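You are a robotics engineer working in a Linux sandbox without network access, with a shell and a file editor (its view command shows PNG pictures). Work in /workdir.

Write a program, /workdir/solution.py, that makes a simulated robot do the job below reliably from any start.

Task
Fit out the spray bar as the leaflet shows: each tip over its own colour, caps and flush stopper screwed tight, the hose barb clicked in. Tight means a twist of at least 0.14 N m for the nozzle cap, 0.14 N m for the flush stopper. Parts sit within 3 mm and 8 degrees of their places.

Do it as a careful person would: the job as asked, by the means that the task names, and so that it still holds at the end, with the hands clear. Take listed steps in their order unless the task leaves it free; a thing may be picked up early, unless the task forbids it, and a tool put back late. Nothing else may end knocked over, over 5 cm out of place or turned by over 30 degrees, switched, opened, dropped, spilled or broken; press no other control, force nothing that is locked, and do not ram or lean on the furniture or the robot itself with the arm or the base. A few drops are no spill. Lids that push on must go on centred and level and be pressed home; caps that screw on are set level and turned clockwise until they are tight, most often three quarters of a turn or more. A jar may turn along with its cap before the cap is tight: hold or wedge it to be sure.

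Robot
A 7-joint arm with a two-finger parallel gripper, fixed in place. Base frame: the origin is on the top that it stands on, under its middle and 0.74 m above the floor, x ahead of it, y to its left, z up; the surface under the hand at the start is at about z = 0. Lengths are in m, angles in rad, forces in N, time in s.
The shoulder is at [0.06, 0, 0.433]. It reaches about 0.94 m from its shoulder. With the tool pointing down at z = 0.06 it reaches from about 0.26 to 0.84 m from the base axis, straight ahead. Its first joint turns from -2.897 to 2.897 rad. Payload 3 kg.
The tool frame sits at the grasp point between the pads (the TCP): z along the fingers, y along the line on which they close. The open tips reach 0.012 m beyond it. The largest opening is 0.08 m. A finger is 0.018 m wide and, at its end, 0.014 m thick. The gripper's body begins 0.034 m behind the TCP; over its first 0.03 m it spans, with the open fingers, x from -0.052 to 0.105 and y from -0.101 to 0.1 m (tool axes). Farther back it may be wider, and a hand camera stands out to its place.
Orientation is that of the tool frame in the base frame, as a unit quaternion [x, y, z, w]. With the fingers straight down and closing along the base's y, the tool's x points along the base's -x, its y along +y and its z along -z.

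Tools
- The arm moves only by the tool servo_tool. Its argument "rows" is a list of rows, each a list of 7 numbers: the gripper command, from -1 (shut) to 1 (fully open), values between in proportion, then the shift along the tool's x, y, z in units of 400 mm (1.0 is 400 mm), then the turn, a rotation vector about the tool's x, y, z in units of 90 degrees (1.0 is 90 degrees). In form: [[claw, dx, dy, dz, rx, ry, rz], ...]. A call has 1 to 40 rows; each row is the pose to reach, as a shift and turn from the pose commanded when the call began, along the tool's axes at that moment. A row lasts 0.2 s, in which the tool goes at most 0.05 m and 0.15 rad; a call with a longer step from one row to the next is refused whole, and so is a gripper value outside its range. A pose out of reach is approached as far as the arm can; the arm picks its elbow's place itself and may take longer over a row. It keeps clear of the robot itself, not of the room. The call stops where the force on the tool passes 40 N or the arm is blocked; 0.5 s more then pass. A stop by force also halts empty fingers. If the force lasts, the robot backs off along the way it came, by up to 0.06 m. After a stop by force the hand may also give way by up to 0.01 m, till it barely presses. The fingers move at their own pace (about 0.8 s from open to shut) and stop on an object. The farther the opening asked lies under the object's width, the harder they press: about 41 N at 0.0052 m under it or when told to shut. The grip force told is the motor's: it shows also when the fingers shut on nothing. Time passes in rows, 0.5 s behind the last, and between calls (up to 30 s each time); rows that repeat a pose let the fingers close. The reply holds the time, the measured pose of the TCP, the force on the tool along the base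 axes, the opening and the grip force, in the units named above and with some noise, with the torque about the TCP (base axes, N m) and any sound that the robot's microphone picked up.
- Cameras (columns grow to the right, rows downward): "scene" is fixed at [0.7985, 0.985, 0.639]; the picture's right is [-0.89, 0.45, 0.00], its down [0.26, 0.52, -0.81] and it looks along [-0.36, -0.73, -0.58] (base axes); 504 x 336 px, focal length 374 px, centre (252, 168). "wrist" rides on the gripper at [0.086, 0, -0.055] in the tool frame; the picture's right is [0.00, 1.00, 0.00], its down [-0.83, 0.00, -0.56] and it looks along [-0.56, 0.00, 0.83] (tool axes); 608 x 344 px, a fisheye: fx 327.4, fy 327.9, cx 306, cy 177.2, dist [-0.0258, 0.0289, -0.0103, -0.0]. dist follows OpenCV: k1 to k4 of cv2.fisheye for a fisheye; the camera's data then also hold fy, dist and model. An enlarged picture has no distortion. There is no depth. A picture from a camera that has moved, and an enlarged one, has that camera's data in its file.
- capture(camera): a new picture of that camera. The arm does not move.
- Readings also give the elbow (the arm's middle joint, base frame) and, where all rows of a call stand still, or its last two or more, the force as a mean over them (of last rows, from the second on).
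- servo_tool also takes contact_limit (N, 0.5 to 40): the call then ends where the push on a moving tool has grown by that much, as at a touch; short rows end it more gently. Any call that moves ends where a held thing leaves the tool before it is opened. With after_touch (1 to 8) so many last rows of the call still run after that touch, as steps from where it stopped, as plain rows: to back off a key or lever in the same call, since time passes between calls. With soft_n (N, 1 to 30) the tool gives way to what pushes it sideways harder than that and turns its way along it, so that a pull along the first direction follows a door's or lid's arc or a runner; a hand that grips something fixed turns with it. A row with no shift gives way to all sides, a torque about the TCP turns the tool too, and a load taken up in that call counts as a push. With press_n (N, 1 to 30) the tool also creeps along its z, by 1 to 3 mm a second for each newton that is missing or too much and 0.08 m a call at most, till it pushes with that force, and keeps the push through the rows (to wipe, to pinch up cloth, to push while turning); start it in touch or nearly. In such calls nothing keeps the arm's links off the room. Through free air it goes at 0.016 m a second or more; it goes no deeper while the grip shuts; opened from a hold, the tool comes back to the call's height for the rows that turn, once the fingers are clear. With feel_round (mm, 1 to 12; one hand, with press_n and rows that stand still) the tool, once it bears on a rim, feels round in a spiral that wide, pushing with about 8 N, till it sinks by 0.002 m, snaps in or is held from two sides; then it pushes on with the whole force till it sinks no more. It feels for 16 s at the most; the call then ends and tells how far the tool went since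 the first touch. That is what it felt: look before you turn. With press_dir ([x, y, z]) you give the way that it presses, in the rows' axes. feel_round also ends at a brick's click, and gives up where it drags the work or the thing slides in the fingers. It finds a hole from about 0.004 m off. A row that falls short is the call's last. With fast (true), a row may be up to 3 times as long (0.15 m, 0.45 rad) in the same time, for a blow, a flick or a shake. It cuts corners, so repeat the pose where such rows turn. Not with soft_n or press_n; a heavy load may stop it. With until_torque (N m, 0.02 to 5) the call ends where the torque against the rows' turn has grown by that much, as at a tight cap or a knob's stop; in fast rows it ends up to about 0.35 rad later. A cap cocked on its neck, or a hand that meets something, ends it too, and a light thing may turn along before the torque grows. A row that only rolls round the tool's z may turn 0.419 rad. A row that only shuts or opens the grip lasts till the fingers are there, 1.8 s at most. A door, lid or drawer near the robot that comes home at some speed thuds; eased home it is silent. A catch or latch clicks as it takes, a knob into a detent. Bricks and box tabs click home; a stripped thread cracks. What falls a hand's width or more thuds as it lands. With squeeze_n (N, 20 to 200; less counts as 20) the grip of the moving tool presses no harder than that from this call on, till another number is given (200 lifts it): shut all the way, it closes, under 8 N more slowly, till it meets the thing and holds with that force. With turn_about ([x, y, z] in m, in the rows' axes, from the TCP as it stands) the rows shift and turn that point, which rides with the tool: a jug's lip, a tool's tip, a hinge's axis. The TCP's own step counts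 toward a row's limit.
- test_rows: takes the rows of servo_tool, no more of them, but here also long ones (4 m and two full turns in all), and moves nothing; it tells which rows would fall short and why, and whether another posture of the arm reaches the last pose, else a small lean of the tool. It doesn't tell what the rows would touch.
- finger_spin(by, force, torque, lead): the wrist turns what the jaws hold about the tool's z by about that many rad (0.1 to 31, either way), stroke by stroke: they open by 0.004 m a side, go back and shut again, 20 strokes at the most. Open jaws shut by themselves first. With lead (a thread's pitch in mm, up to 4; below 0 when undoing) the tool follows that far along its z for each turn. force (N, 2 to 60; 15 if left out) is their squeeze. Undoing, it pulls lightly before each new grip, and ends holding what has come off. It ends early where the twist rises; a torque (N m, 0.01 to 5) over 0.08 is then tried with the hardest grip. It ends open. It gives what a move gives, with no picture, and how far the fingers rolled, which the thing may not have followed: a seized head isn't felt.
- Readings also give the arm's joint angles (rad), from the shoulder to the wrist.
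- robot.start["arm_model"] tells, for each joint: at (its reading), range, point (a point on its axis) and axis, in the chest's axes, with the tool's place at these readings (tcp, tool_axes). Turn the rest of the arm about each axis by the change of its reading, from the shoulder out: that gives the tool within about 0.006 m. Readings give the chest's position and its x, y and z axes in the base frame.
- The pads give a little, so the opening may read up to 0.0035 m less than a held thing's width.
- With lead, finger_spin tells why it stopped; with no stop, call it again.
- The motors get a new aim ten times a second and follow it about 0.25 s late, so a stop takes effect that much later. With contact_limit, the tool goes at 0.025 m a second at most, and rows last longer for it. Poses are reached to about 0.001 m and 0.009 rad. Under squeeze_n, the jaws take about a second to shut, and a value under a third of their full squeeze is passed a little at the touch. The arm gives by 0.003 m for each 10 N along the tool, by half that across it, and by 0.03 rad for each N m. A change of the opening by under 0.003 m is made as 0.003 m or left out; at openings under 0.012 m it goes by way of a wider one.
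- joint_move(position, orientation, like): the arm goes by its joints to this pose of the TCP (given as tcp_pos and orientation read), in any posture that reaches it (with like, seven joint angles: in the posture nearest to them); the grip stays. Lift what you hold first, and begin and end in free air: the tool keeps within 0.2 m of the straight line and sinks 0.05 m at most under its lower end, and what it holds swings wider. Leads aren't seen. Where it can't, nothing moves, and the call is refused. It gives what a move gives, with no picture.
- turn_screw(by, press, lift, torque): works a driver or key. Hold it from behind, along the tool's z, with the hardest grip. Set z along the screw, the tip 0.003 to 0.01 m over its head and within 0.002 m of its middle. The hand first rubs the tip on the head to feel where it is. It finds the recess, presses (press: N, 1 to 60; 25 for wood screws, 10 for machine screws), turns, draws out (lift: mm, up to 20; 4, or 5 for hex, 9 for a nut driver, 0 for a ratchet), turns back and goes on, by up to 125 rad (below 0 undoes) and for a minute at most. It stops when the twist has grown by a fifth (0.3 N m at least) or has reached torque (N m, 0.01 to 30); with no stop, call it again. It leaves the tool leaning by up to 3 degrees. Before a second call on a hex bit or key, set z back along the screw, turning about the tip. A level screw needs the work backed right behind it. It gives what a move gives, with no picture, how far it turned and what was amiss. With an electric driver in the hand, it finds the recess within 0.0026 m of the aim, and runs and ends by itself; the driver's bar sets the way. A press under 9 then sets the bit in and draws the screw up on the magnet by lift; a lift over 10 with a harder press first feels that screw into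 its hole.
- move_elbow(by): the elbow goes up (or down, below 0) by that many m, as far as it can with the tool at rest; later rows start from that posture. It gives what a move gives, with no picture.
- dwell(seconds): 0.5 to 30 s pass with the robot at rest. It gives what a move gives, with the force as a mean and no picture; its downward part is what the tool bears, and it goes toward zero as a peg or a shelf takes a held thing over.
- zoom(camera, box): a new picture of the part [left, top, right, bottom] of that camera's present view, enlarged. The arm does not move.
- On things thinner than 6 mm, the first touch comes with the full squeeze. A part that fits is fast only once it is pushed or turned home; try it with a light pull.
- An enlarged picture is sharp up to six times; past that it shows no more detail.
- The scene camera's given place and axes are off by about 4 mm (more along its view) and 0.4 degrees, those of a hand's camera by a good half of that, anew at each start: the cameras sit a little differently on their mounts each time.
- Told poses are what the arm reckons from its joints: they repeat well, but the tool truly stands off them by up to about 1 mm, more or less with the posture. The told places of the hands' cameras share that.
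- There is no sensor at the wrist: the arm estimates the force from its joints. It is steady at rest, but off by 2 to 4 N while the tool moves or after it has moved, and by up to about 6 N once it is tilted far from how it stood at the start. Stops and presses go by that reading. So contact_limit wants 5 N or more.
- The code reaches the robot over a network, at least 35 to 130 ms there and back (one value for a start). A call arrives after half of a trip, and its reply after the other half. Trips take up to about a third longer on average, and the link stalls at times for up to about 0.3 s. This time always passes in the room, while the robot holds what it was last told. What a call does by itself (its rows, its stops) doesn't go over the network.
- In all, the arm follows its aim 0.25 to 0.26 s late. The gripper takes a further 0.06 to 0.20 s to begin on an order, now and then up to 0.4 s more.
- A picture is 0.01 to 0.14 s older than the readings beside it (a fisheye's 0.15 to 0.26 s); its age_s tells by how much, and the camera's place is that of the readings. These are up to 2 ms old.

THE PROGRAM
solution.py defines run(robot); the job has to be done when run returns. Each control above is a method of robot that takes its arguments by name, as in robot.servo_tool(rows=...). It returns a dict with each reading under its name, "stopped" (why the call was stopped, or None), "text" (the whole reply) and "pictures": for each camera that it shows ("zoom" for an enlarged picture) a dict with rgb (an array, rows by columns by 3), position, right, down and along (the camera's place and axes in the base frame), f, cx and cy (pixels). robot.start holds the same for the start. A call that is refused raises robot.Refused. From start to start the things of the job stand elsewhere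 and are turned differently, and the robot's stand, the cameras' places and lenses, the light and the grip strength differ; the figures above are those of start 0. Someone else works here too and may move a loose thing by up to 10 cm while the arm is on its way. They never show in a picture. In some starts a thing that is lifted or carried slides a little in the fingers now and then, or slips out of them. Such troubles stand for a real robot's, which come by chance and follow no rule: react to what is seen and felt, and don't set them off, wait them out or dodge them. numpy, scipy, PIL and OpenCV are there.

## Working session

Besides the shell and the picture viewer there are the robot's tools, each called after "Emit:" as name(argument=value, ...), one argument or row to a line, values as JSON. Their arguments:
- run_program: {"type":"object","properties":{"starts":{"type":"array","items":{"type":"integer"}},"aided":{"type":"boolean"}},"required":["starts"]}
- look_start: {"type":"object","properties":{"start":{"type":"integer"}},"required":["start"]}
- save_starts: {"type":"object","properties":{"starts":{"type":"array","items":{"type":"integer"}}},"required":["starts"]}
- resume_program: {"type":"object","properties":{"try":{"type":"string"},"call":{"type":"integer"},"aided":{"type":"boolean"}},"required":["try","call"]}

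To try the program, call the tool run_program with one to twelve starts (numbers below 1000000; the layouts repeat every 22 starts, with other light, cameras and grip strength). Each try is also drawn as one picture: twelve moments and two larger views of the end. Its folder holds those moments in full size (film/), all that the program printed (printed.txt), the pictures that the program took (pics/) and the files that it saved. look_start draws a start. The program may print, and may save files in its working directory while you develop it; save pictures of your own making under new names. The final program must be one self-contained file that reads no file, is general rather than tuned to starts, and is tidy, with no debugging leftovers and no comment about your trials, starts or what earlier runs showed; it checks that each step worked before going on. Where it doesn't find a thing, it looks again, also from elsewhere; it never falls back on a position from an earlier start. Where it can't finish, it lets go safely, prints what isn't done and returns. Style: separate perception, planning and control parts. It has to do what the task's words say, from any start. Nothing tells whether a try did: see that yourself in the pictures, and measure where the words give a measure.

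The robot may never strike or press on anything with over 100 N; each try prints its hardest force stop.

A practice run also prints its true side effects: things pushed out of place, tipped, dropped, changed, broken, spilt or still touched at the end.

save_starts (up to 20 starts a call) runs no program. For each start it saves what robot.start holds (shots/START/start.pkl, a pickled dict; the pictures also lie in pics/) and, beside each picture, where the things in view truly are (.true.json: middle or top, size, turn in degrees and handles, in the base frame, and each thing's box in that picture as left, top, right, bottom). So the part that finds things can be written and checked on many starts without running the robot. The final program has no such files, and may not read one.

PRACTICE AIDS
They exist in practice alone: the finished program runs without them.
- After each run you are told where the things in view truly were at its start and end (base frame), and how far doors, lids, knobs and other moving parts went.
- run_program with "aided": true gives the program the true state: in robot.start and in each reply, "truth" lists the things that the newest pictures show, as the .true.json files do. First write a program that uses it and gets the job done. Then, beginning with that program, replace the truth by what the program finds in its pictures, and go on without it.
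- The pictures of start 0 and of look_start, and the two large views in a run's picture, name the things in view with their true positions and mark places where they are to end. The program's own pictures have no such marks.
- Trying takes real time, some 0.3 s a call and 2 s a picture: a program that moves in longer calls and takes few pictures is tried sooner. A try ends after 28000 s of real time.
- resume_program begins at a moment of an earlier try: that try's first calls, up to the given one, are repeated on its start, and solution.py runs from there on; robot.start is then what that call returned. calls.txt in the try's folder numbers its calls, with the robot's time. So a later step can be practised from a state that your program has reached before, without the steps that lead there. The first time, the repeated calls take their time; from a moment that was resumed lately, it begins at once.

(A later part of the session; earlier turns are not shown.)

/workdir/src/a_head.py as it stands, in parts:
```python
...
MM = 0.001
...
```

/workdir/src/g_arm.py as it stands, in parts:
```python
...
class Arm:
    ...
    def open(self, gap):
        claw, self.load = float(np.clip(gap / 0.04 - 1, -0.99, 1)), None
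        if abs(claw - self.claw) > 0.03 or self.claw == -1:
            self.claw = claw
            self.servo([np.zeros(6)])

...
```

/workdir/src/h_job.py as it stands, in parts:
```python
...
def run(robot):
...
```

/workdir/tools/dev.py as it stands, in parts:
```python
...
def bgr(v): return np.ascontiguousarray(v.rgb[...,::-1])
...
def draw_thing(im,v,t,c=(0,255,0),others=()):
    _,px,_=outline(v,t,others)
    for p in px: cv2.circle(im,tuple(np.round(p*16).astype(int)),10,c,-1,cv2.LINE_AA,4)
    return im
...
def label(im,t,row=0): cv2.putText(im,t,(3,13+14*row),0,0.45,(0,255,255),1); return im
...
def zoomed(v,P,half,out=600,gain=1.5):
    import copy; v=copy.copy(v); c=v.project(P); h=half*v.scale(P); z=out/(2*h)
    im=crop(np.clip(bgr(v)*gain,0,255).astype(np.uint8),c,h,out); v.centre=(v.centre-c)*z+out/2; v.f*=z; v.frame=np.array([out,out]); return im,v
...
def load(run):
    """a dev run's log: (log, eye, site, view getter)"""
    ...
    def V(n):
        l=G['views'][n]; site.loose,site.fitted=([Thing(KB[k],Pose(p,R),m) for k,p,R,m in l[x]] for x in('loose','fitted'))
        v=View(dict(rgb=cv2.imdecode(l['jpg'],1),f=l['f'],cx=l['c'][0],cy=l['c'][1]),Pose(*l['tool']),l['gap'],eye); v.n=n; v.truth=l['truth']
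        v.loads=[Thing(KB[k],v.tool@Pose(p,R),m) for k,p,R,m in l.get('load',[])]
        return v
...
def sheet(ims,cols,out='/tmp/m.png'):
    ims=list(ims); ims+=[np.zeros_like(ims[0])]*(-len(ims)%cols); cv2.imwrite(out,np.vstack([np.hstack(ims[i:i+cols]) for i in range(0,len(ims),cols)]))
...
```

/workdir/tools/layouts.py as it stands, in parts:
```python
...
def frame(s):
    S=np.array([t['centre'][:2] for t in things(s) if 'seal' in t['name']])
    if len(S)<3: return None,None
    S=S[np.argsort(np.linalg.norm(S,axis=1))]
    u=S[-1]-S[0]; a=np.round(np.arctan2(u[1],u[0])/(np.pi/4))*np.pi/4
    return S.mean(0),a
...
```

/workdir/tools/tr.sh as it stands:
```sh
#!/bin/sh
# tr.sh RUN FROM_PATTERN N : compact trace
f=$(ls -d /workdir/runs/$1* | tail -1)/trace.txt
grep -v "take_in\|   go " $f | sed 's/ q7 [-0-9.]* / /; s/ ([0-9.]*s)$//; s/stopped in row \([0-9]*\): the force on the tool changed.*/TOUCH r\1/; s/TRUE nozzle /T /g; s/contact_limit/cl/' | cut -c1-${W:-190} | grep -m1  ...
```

```bash
cd /workdir && export PYTHONPATH=$PYTHONPATH:. && cat > tools/show.py <<'E'
"""show.py RUN x,y,z|c half cols n n n : crops of logged views (c = picture's middle, f = full picture)"""
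exec(open('tools/dev.py').read())
ims=[]
for spec in ' '.join(sys.argv[2:]).split('/'):
    run,at,half,*ns=spec.split(); G,eye,site,V=load(run); size=1520//int(sys.argv[1])
    for n in map(int,ns):
        v=V(n)
        if at=='f': im=cv2.resize(np.clip(bgr(v)*1.3,0,255).astype(np.uint8),(size,size),interpolation=cv2.INTER_AREA); import copy; w=copy.copy(v); z=size/v.frame[0]; w.f=v.f*z; w.centre=v.centre*z; w.frame=np.array([size,size])
        else: im,w=zoomed(v,v.loads[-1].middle if at=='h' else np.array(at.split(','),float)*MM,float(half)*MM,size)
        if at=='h': draw_thing(im,w,v.loads[0],(0,0,255)); draw_thing(im,w,v.loads[1])
        ims.append(label(im,'%s %d'%(run[-3:],n)))
sheet(ims,int(sys.argv[1]))
E
python3 tools/show.py 5 025_start110 435,272.5,82 22 49 50 51 52 53 60 61 62 63 64; W=170 tools/tr.sh 025_start110 ">> setback" 100 | grep -v "joint 0\|servo 1  \|seal_shows" | sed -n '14,62p'
```

```text
   in hand <seal [611.5 476.5  77.3] fl75.6 tilt2 yaw2 m1.00> moved [-1.1  0.1 -0.8] [ 1.5 -0.   0. ]
>> put [435.  272.8  78.7] middle nozzle
     #188 view 59 TRUE rubber seal [0.434, 0.272, 0.129] tilt2 yaw-105.0 z[0.127, 0.131]
   in hand <seal [434.6 272.5 128.6] fl127.0 tilt1 yaw30 m1.00> moved [-0.  0.  0.] [ 0.5  0.  -0. ]
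     #189 servo 10 {'cl': 9} t347 [433.9 272.7 103.8] F [2.2, 0.9, 0.9] Mz -0.06 gap 15.4  
     #190 servo 10 {'cl': 9} t349 [433.8 273.1  91.7] F [1.9, 2.1, 2.0] Mz -0.09 gap 15.4  
   feel_along [[433.8 273.1 137.4] [433.8 273.1  91.9]] 0.0116 9 -> 0.0000
     #192 servo 5  t352 [433.5 273.2 137.3] F [1.3, 2.7, -0.9] Mz -0.09 gap 23.5  
>> check_seat <seal [435.  272.8  80.2] fl78.7 tilt0 yaw30 m1.00> middle nozzle
     #193 view 60 TRUE rubber seal [0.434, 0.273, 0.078] tilt0 yaw-106.0 z[0.076, 0.079]
   sits_right <view 60> <seal [435.  272.8  80.2] fl78.7 tilt0 yaw30 m1.00> Site -> None
>> pat_down <seal [435.  272.8  80.2] fl78.7 tilt0 yaw30 m1.00>
     #197 servo 8 {'cl': 7} t357 [434.7 272.6 104.9] F [0.8, 1.5, -0.1] Mz -0.08 gap 11.3  
     #198 servo 10 {'cl': 7} t359 [435.2 272.5  93.2] F [1.9, 2.6, 0.8] Mz -0.03 gap 11.3  
   feel_along [[435.  272.8 125.6] [435.  272.8  93.1]] 0.0120 -> 0.0000
     #199 servo 3  t360 [435.3 272.7 126.1] F [-0.5, 1.0, -0.7] Mz -0.13 gap 11.3  
     #201 view 61 TRUE rubber seal [0.434, 0.273, 0.078] tilt0 yaw-106.0 z[0.076, 0.079]
   sits_right <view 61> <seal [435.  272.8  80.2] fl78.7 tilt0 yaw30 m1.00> Site -> None
     #203 view 62 TRUE rubber seal [0.434, 0.273, 0.078] tilt0 yaw-106.0 z[0.076, 0.079]
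   sits_right <view 62> <seal [435.  272.8  80.2] fl78.7 tilt0 yaw30 m1.00> Site -> None
>> pat_down <seal [435.  272.8  80.2] fl78.7 tilt0 yaw30 m1.00>
     #206 servo 8 {'cl': 7} t372 [434.9 272.9 104.9] F [1.6, 1.5, -0.2] Mz 0.0 gap 11.3  
     #207 servo 10 {'cl': 7} t374 [434.9 272.2  93. ] F [3.2, 3.1, 1.8] Mz -0.08 gap 11.3  
   feel_along [[435.  272.8 125.6] [435.  272.8  93.1]] 0.0120 -> 0.0000
     #208 servo 3  t375 [434.9 272.4 126.1] F [2.3, 2.5, -0.9] Mz -0.1 gap 11.3  
     #210 view 63 TRUE rubber seal [0.434, 0.273, 0.078] tilt0 yaw-106.0 z[0.076, 0.079]
   sits_right <view 63> <seal [435.  272.8  80.2] fl78.7 tilt0 yaw30 m1.00> Site -> None
>> scan [0.435  0.2728 0.0787]
     #213 view 64
>> setback seal, middle nozzle: it doesn't sit right
     #215 view 65
   examine <seal [692.3 460.8  15.6] fl13.6 tilt4 yaw-6 m0.78> -> None
>> scan [0.6923 0.4608 0.0156]
     #217 view 66
     #219 view 67
     #221 view 68
     #224 view 69
   examine <seal [444.1 305.4   3.9] fl2.5 tilt0 yaw0 m0.92> -> <seal [444.2 304.2   1.2] fl-0.3 tilt0 yaw-3 m0.92>
>> drag <seal [444.2 304.2   1.2] fl-0.3 tilt0 yaw-3 m0.92> generator
  ! go Setback no free way leads there
  ! drag Setback no free way leads there
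>> setback seal, middle nozzle: no free way leads there
     #226 view 70
     #229 view 71
   examine <seal [444.2 304.2   1.2] fl-0.3 tilt0 yaw-3 m0.92> -> <seal [444.2 304.3   1.2] fl-0.3 tilt0 yaw-2 m0.93>
>> drag <seal [444.2 304.3   1.2] fl-0.3 tilt0 yaw-2 m0.93> generator
  ! go Setback no free way leads there
  ! drag Setback no free way leads there
>> setback seal, middle nozzle: no free way leads there
```

View /tmp/m.png

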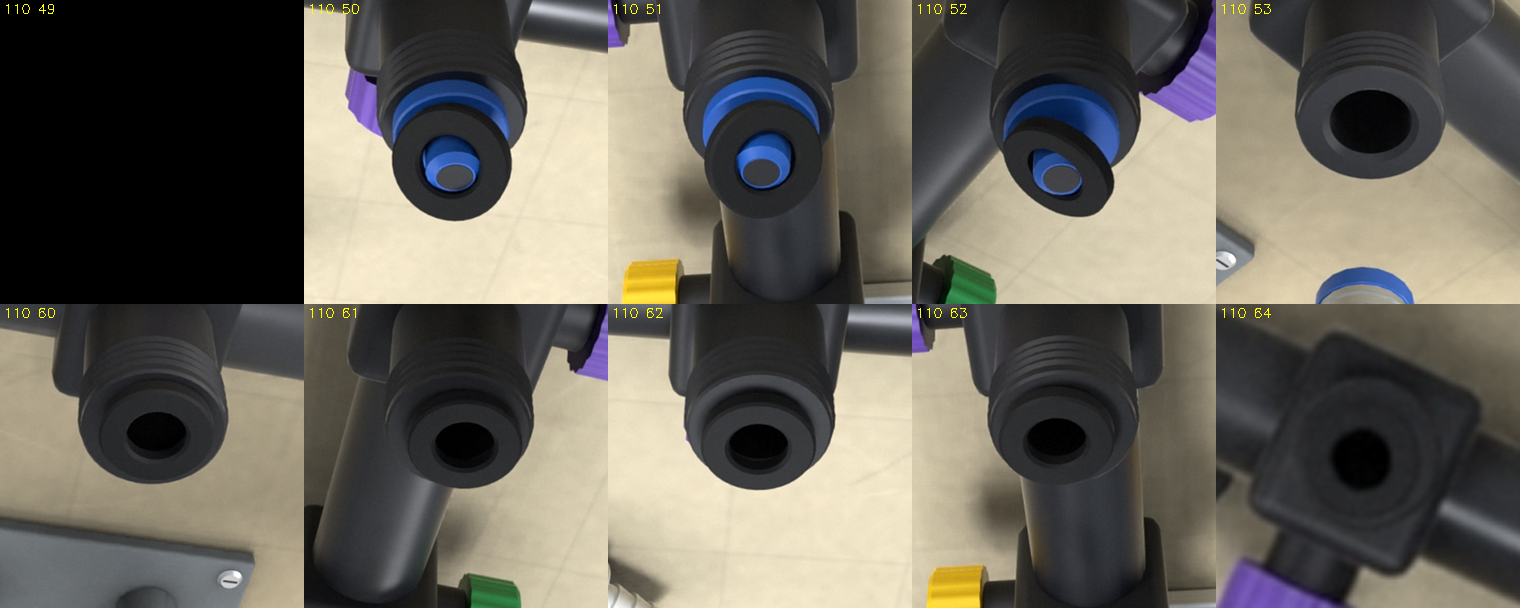

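```bash
cd /workdir && W=170 tools/tr.sh 025_start112 ">> do seal middle" 200 | grep -v "joint 0\|servo 1  \|seal_shows\| view [0-9]*$\|feel_along" | sed -n '1,60p'; echo; W=170 tools/tr.sh 025_start114 ">> screw_down <flush" 200 | grep -v "joint 0\|servo 1  \|servo 9\|servo 1 {\|servo 16\|twist" | head -24
```

```text
>> do seal middle nozzle
   examine <seal [ 770.3 -193.2   14.7] fl13.3 tilt0 yaw1 m0.95> -> <seal [ 770.4 -194.1   16.9] fl15.4 tilt0 yaw-0 m0.97>
>> pick <seal [ 770.4 -194.1   16.9] fl15.4 tilt0 yaw-0 m0.97> chain
     #150 view 50 TRUE rubber seal [0.77, -0.195, 0.017] tilt0 yaw-180.0 z[0.015, 0.018]
   fit [<view 50>] <seal [ 770.4 -193.9   16.8] fl15.3 tilt1 yaw-0 m1.00> moved [ 0.   0.2 -0.1]
     #151 servo 14 {'cl': 7} t280 [ 770.1 -193.9   34.5] F [1.2, -2.5, 0.8] Mz 0.0 gap 28.8  
     #152 servo 8 {'cl': 7} t283 [ 771.2 -195.2   26.3] F [0.6, -2.4, 2.0] Mz 0.09 gap 28.8  
     #153 servo 1 {'squeeze_n': 20} t284 [ 771.3 -195.2   26.3] F [1.3, -2.0, 2.1] Mz 0.13 gap 16.2  
     #154 servo 6  t286 [ 770.6 -194.4   86.8] F [0.8, -1.0, -0.4] Mz 0.14 gap 2.8  ['stopped in row 6: the held thing left the tool; the commanded pose is now the measur
  ! pick Setback it slipped out of the fingers
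>> setback seal, middle nozzle: it slipped out of the fingers
>> scan [ 0.7701 -0.1937  0.0866]
   examine <seal [ 719.6 -194.7   14. ] fl12.6 tilt0 yaw-1 m0.95> -> <seal [ 720.7 -194.3   16.8] fl15.4 tilt0 yaw1 m0.96>
>> pick <seal [ 720.7 -194.3   16.8] fl15.4 tilt0 yaw1 m0.96> chain
     #166 view 54 TRUE rubber seal [0.72, -0.195, 0.017] tilt0 yaw-180.0 z[0.015, 0.018]
   fit [<view 54>] <seal [ 720.6 -194.6   16.8] fl15.3 tilt1 yaw1 m1.00> moved [-0.1 -0.3 -0. ]
     #167 servo 14 {'cl': 7} t308 [ 720.4 -194.9   34. ] F [0.0, -1.3, 2.4] Mz 0.18 gap 29.1  
     #168 servo 8 {'cl': 7} t310 [ 720.7 -195.2   27. ] F [0.8, -2.0, 2.4] Mz 0.12 gap 29.1  
     #169 servo 1 {'squeeze_n': 20} t312 [ 720.8 -195.2   27.1] F [0.6, -2.0, 2.5] Mz 0.13 gap 15.1  
     #170 servo 6  t314 [ 720.5 -194.6   86.5] F [-0.7, -0.7, -0.4] Mz 0.07 gap 15.1  
     #171 view 55 TRUE rubber seal [0.72, -0.195, 0.078] tilt5 yaw-178.0 z[0.076, 0.08]
   in hand <seal [ 720.5 -194.3   77.6] fl75.4 tilt5 yaw1 m1.00> moved [-0.2  0.1 -1.4] [-3.6  3.6  0.1]
>> put [ 450.5 -214.6   78.8] middle nozzle
     #174 view 56 TRUE rubber seal [0.451, -0.215, 0.129] tilt1 yaw-179.0 z[0.127, 0.131]
   in hand <seal [ 450.5 -214.8  128.8] fl127.3 tilt0 yaw0 m1.00> moved [-0.1  0.   0. ] [-0. -0.  0.]
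     #175 servo 10 {'cl': 9} t320 [ 451.3 -214.2  103.9] F [0.9, -1.6, 1.8] Mz 0.12 gap 15.1  
     #176 servo 10 {'cl': 9} t322 [ 451.6 -214.4   92.2] F [-1.9, -1.3, 2.2] Mz 0.1 gap 15.1  
     #178 servo 5  t325 [ 450.6 -214.   137.2] F [0.2, -2.7, -0.4] Mz 0.17 gap 23.0  
>> check_seat <seal [ 450.5 -214.6   80.2] fl78.8 tilt0 yaw0 m1.00> middle nozzle
     #179 view 57 T strainer [0.45, -0.215, 0.071] tilt0 yaw-148.0 z[0.054, 0.087] TRUE rubber seal [0.45, -0.215, 0.081] tilt0 yaw-174.0 z[0.079, 0.082]
   sits_right <view 57> <seal [ 450.5 -214.6   80.2] fl78.8 tilt0 yaw0 m1.00> Site -> <seal [ 450.5 -214.6   80.2] fl78.8 tilt0 yaw0 m1.00>
>> do seal third nozzle
   examine <seal [ 786.  -200.9    6.4] fl4.9 tilt0 yaw-2 m0.87> -> <seal [ 785.6 -200.4    6.2] fl4.8 tilt0 yaw1 m0.94>
>> drag <seal [ 785.6 -200.4    6.2] fl4.8 tilt0 yaw1 m0.94> generator
     #187 servo 25 {'cl': 7} t345 [ 785.9 -197.9   23.5] F [1.3, -0.4, -0.5] Mz 0.0 gap 0.0  
     #188 servo 5 {'cl': 7} t346 [ 786.7 -200.7   23.3] F [1.4, -1.2, 0.3] Mz 0.03 gap 0.0  
     #189 servo 4 {'cl': 5} t348 [ 786.7 -200.7   23.2] F [1.4, -1.3, 0.4] Mz 0.03 gap 0.0  
     #190 servo 7 {'cl': 5} t350 [ 785.8 -201.    20.6] F [0.2, -2.8, 3.3] Mz 0.12 gap 0.0  ['TOUCH r7
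     #192 servo 28 {'cl': 18} t357 [ 799.8 -147.5   17.8] F [-0.5, -3.3, 0.8] Mz 0.1 gap 0.0  
     #194 servo 4  t359 [ 799.5 -148.3   69.8] F [0.4, -2.2, 1.0] Mz 0.01 gap 0.0  
   examine <seal [ 799.9 -147.3    6.2] fl4.8 tilt0 yaw1 m1.00> -> None
>> scan [ 0.7999 -0.1473  0.0062]
   examine <seal [ 295.1 -209.7   11.7] fl10.2 tilt0 yaw1 m0.73> -> None
>> scan [ 0.2951 -0.2097  0.0117]
   examine <seal [ 816.2 -249.9   12.1] fl10.7 tilt0 yaw1 m0.73> -> None
>> scan [ 0.8162 -0.2499  0.0121]
   examine <seal [ 725.3 -259.5   12.2] fl10.7 tilt0 yaw-2 m0.71> -> None
>> scan [ 0.7253 -0.2595  0.0122]
  ! do DeadEnd no seal can be found
     #264 servo 1 {'cl': 15} t504 [ 26.1 168.  340.2] F [0.6, 0.8, 1.1] Mz -0.06 gap 79.8  

>> screw_down <flush stopper [351.9  47.4  73.1] fl59.1 tilt0 yaw-180 m1.00> FLUSH
     #493 servo 11 {'cl': 7} t907 [351.2  46.6  93.1] F [0.2, -0.8, 0.7] Mz 0.28 gap 44.1  
     #494 servo 8 {'cl': 7} t909 [350.7  46.5  85.5] F [-0.1, -1.2, 0.8] Mz 0.18 gap 44.1  
   feel_along [[351.9  47.4 131.1] [351.9  47.4  86.1]] -> 0.0000
     #504 servo 12 {'until_torque': 0.35} t930 [351.1  46.1  83. ] F [0.2, 0.6, 0.4] Mz 0.15 gap 5.3  
     #505 servo 7 {'until_torque': 0.35} t932 [350.8  46.5  82.7] F [-2.6, 1.1, 0.3] Mz 0.12 gap 5.3  
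     #521 servo 12 {'until_torque': 0.35} t965 [351.3  46.6  80.7] F [0.0, -0.9, 0.8] Mz 0.02 gap 5.3  
     #528 servo 12 {'until_torque': 0.35} t979 [351.1  46.8  79.7] F [-0.1, -0.2, 0.8] Mz 0.24 gap 5.3  ['stopped in row 12: the torque grew by the amount asked; the comm
     #530 servo 5  t982 [351.4  46.4 124.5] F [-0.8, 0.3, 0.1] Mz -0.19 gap 44.5  
>> check_seat <flush stopper [351.9  47.4  67.1] fl53.1 tilt0 yaw-151 m1.00> FLUSH
     #531 view 116 TRUE flush stopper [0.351, 0.047, 0.067] tilt0 yaw-180.0 z[0.053, 0.081]
   fit [<view 116>] <flush stopper [351.9  47.3  66.9] fl52.8 tilt1 yaw-153 m0.31> moved [-0.1 -0.1 -0.2]
   sits_right <view 116> <flush stopper [351.9  47.4  67.1] fl53.1 tilt0 yaw-151 m1.00> Site -> None
   #534 joint_move REFUSED it found no way there; nothing moved
     #535 servo 20  t992 [243.9 -12.1 138.4] F [0.3, -0.2, -0.8] Mz 0.25 gap 44.5  
     #536 servo 20  t997 [244.1   8.4 132. ] F [-0.6, -1.1, -1.3] Mz 0.09 gap 44.5  
     #537 servo 20  t1002 [259.7  30.5 135.4] F [-0.5, -1.0, -0.6] Mz 0.07 gap 44.5  
     #538 servo 20  t1006 [290.   46.4 150.2] F [-0.6, -0.6, -0.2] Mz -0.11 gap 44.5  
     #539 servo 20  t1011 [331.5  51.4 178.5] F [-1.9, -1.0, -1.1] Mz -0.07 gap 44.5  
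     #540 servo 11  t1013 [357.2  47.1 200.4] F [-1.5, -1.5, -0.3] Mz -0.07 gap 44.5  
     #542 view 117 TRUE flush stopper [0.351, 0.047, 0.067] tilt0 yaw-180.0 z[0.053, 0.081]
   fit [<view 117>] <flush stopper [352.3  46.9  66.8] fl52.7 tilt2 yaw-166 m0.52> moved [ 0.3 -0.5 -0.2]
   sits_right <view 117> <flush stopper [351.9  47.4  67.1] fl53.1 tilt0 yaw-151 m1.00> Site -> None
   #543 joint_move REFUSED it found no way there; nothing moved
```

```bash
cd /workdir && for s in 115 120; do grep "   loose" runs/025_start$s/trace.txt | cut -c10-110 | grep -i "yellow\|cap\|orange\|stopper"; done; W=170 tools/tr.sh 025_start115 ">> do yellow" 200 | grep -v "joint 0\|servo 1  " | head -20 | tr '\n' ' '; echo; W=170 tools/tr.sh 025_start120 ">> do cap third" 200 | grep -v "joint 0\|servo 1  " | head -30 | tr '\n' ' '; echo;  W=200 tools/tr.sh 025_start117 ">> do flush" 200 | grep -v "servo 1  " | sed -n '18,50p'
```

```text
<orange tip [1022.8  306.8    8.3] fl1.0 tilt101 yaw-36 m0.74> [ 0.44  -0.391]
<flush stopper [447.8 400.9   9.4] fl0.6 tilt114 yaw-147 m0.88> [0.1   0.082]
<yellow tip [348.8 307.4  10.1] fl2.5 tilt0 yaw2 m0.92> [-0.036  0.085]
<orange tip [248.3  14.8   7.5] fl-0.0 tilt180 yaw1 m0.63> [-0.314 -0.05 ]
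<cap [467.1 101.2   9.5] fl-0.5 tilt0 yaw56 m0.95> [-0.098 -0.144]
<cap [333.  -22.3   9. ] fl-1.1 tilt0 yaw145 m0.94> [-0.28  -0.137]
<cap [258.7 125.1  10.4] fl-1.1 tilt6 yaw54 m0.92> [-0.229  0.02 ]
<orange tip [1093.9  233.4    8.4] fl1.0 tilt101 yaw-44 m0.64> [ 0.439 -0.393]
<flush stopper [509.6 294.5  11. ] fl2.3 tilt114 yaw155 m0.86> [0.069 0.063]
<yellow tip [498.   17.9   7.4] fl-0.1 tilt0 yaw-2 m0.89> [-0.135 -0.124]
<orange tip [319.8 -55.3   7.6] fl0.1 tilt180 yaw-1 m0.63> [-0.313 -0.05 ]
<cap [ 581.5 -107.4    9.8] fl-0.2 tilt0 yaw14 m0.97> [-0.165 -0.272]
<cap [ 280.7 -191.5   10.9] fl0.9 tilt0 yaw50 m0.93> [-0.437 -0.119]
<cap [450.9  46.5  10.5] fl0.5 tilt0 yaw92 m0.92> [-0.148 -0.071]
>> do yellow tip first nozzle      #175 view 57    examine <yellow tip [348.8 307.4  10.1] fl2.5 tilt0 yaw2 m0.92> -> None >> scan [0.3488 0.3074 0.0101]      #178 view 58      #180 view 59    examine <yellow tip [350.1 310.3   5.8] fl-1.7 tilt0 yaw-0 m0.90> -> None >> scan [0.3501 0.3103 0.0058]      #182 view 60      #184 view 61      #186 view 62      #188 view 63      #190 view 64   ! go Setback no free way leads there      #192 view 65      #194 view 66      #196 view 67      #198 view 68      #202 view 69      #204 view 70 
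>> do cap third nozzle      #382 view 101    examine <cap [ 581.  -107.7   12.5] fl2.5 tilt0 yaw14 m0.91> -> None >> scan [ 0.581  -0.1077  0.0125]      #386 view 102      #389 view 103    examine <cap [ 581.1 -107.1   12.2] fl2.2 tilt0 yaw14 m0.90> -> None >> scan [ 0.5811 -0.1071  0.0122]      #392 view 104      #394 view 105      #396 view 106      #398 view 107      #400 view 108   ! go Setback no free way leads there      #402 view 109      #404 view 110      #406 view 111      #408 view 112      #412 view 113      #414 view 114      #416 view 115      #418 view 116      #420 view 117      #423 view 118      #426 view 119      #428 view 120      #430 view 121      #432 view 122      #435 view 123   ! do DeadEnd no cap can be found 
>> put [ 232.  -165.2   58.8] FLUSH
     #494 joint 0  t909 [ 326.1 -151.8  380. ] F [1.5, -2.9, 1.4] Mz 0.05 gap 29.0 qerr0.03 
   #495 joint_move REFUSED it found no way there; nothing moved
     #496 servo 20  t914 [ 313.1 -167.1  352.9] F [1.9, -2.2, 0.9] Mz 0.08 gap 29.0  
     #497 servo 20  t919 [ 299.  -179.8  325.2] F [0.5, -1.0, 1.2] Mz 0.18 gap 29.0  
     #498 servo 20  t923 [ 284.  -188.8  297.5] F [1.1, -1.3, 0.8] Mz 0.27 gap 29.0  
     #499 servo 20  t928 [ 269.6 -193.7  269.4] F [2.9, -2.6, -0.3] Mz 0.12 gap 29.0  
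     #500 servo 20  t932 [ 256.4 -195.4  242.7] F [2.1, -2.1, 1.3] Mz 0.41 gap 29.0  
     #501 servo 20  t937 [ 244.9 -193.7  217. ] F [-0.1, -1.2, 0.6] Mz 0.24 gap 29.0  
     #502 servo 20  t942 [ 236.3 -190.1  191.5] F [1.2, -1.7, 2.1] Mz 0.62 gap 29.0  
     #503 servo 20  t946 [ 230.5 -185.2  167.3] F [-0.5, 0.1, 0.9] Mz 0.44 gap 29.0  
     #504 servo 20  t951 [ 227.1 -179.5  144.7] F [0.1, -1.0, 1.7] Mz 0.58 gap 29.0  
     #505 servo 20  t956 [ 227.5 -174.5  123.3] F [-1.6, -1.6, 1.7] Mz 0.54 gap 29.0  
     #508 view 117 TRUE flush stopper [0.232, -0.165, 0.118] tilt1 yaw150.0 z[0.104, 0.132]
   in hand <flush stopper [ 231.8 -165.   117.3] fl103.3 tilt0 yaw150 m0.87> moved [-0.1 -0.  -0. ] [-0.1  0.   0.1]
     #509 servo 11 {'cl': 9} t960 [ 227.9 -173.5   83.5] F [1.1, -0.8, 2.2] Mz 0.75 gap 29.0  
     #510 servo 11 {'cl': 9} t962 [ 227.8 -173.8   76.4] F [-0.8, -2.0, 2.4] Mz 0.59 gap 29.0  ['TOUCH r11
   feel_along [[ 227.2 -173.5  122.6] [ 227.2 -173.5   71.1]] 0.0125 9 -> 0.0052
     #512 servo 5  t966 [ 228.3 -173.6  122.3] F [-0.8, -2.0, 0.2] Mz 0.4 gap 37.0  
>> check_seat <flush stopper [ 232.  -165.2   72.8] fl58.8 tilt0 yaw150 m1.00> FLUSH
     #513 view 118
   fit [<view 118>] <flush stopper [ 231.8 -165.4   71.8] fl57.7 tilt1 yaw150 m0.94> moved [-0.2 -0.2 -1. ]
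   sits_right <view 118> <flush stopper [ 232.  -165.2   72.8] fl58.8 tilt0 yaw150 m1.00> Site -> <flush stopper [ 232.  -165.2   72.8] fl58.8 tilt0 yaw150 m0.94>
>> screw_down <flush stopper [ 232.  -165.2   72.8] fl58.8 tilt0 yaw150 m0.94> FLUSH
  ! go Setback no free way leads there
  ! screw_down Setback no free way leads there
>> setback flush stopper, FLUSH: no free way leads there
>> check_seat <flush stopper [ 232.  -165.2   72.8] fl58.8 tilt0 yaw150 m0.94> FLUSH
     #514 view 119
   fit [<view 119>] <flush stopper [ 231.9 -165.4   71.9] fl57.8 tilt1 yaw150 m0.94> moved [-0.2 -0.2 -1. ]
   sits_right <view 119> <flush stopper [ 232.  -165.2   72.8] fl58.8 tilt0 yaw150 m0.94> Site -> <flush stopper [ 232.  -165.2   72.8] fl58.8 tilt0 yaw150 m0.94>
>> screw_down <flush stopper [ 232.  -165.2   72.8] fl58.8 tilt0 yaw150 m0.94> FLUSH
  ! go Setback no free way leads there
```

```bash
cd /workdir && export PYTHONPATH=$PYTHONPATH:. && python3 tools/show.py 5 025_start115 f 0 57 58 59 / 025_start120 f 0 101 103 / 025_start112 f 0 58 59 60 61 62; grep -A1 "view 101\|view 103" -B2 runs/025_start120/trace.txt | cut -c1-150 | head; grep -B3 "view 57" runs/025_start115/trace.txt | cut -c1-150;  grep -B3 "view 57" runs/025_start112/trace.txt | cut -c1-100 | tail -1
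```

```text
     #381 joint 0  t694 [ 566.6 -101.9   98. ] F [0.3, 0.7, 0.9] Mz -0.01 gap 56.1 q7 0.182 qerr0.01  (1.9s)
   go [23] -> <way [ 566.9 -101.8   97.6] c0.6 pitch3 yaw-20 n1 gap56> (3.3s)
     #382 view 101
   examine <cap [ 581.  -107.7   12.5] fl2.5 tilt0 yaw14 m0.91> -> None (5.6s)
--
     #388 joint 0  t704 [ 567.4 -101.8   96.8] F [0.7, 0.3, 1.9] Mz 0.01 gap 80.1 q7 0.157 qerr0.03  (1.0s)
   go [23] -> <way [ 567.  -101.3   97.3] c0.6 pitch3 yaw-20 n1 gap80> (3.1s)
     #389 view 103
   examine <cap [ 581.1 -107.1   12.2] fl2.2 tilt0 yaw14 m0.90> -> None (5.4s)
>> do yellow tip first nozzle
     #174 joint 0  t311 [351.9 308.9  96.9] F [3.6, 0.1, -1.1] Mz -0.06 gap 24.0 q7 0.291 qerr0.01  (2.2s)
   go [30] -> <way [352.1 309.   96.4] c0.2 pitch-9 yaw20 n1 gap24> (2.2s)
     #175 view 57
   sits_right <view 57> <seal [ 450.5 -214.6   80.2] fl78.8 tilt0 yaw0 m1.00> Site -> <seal [ 450.5 
```

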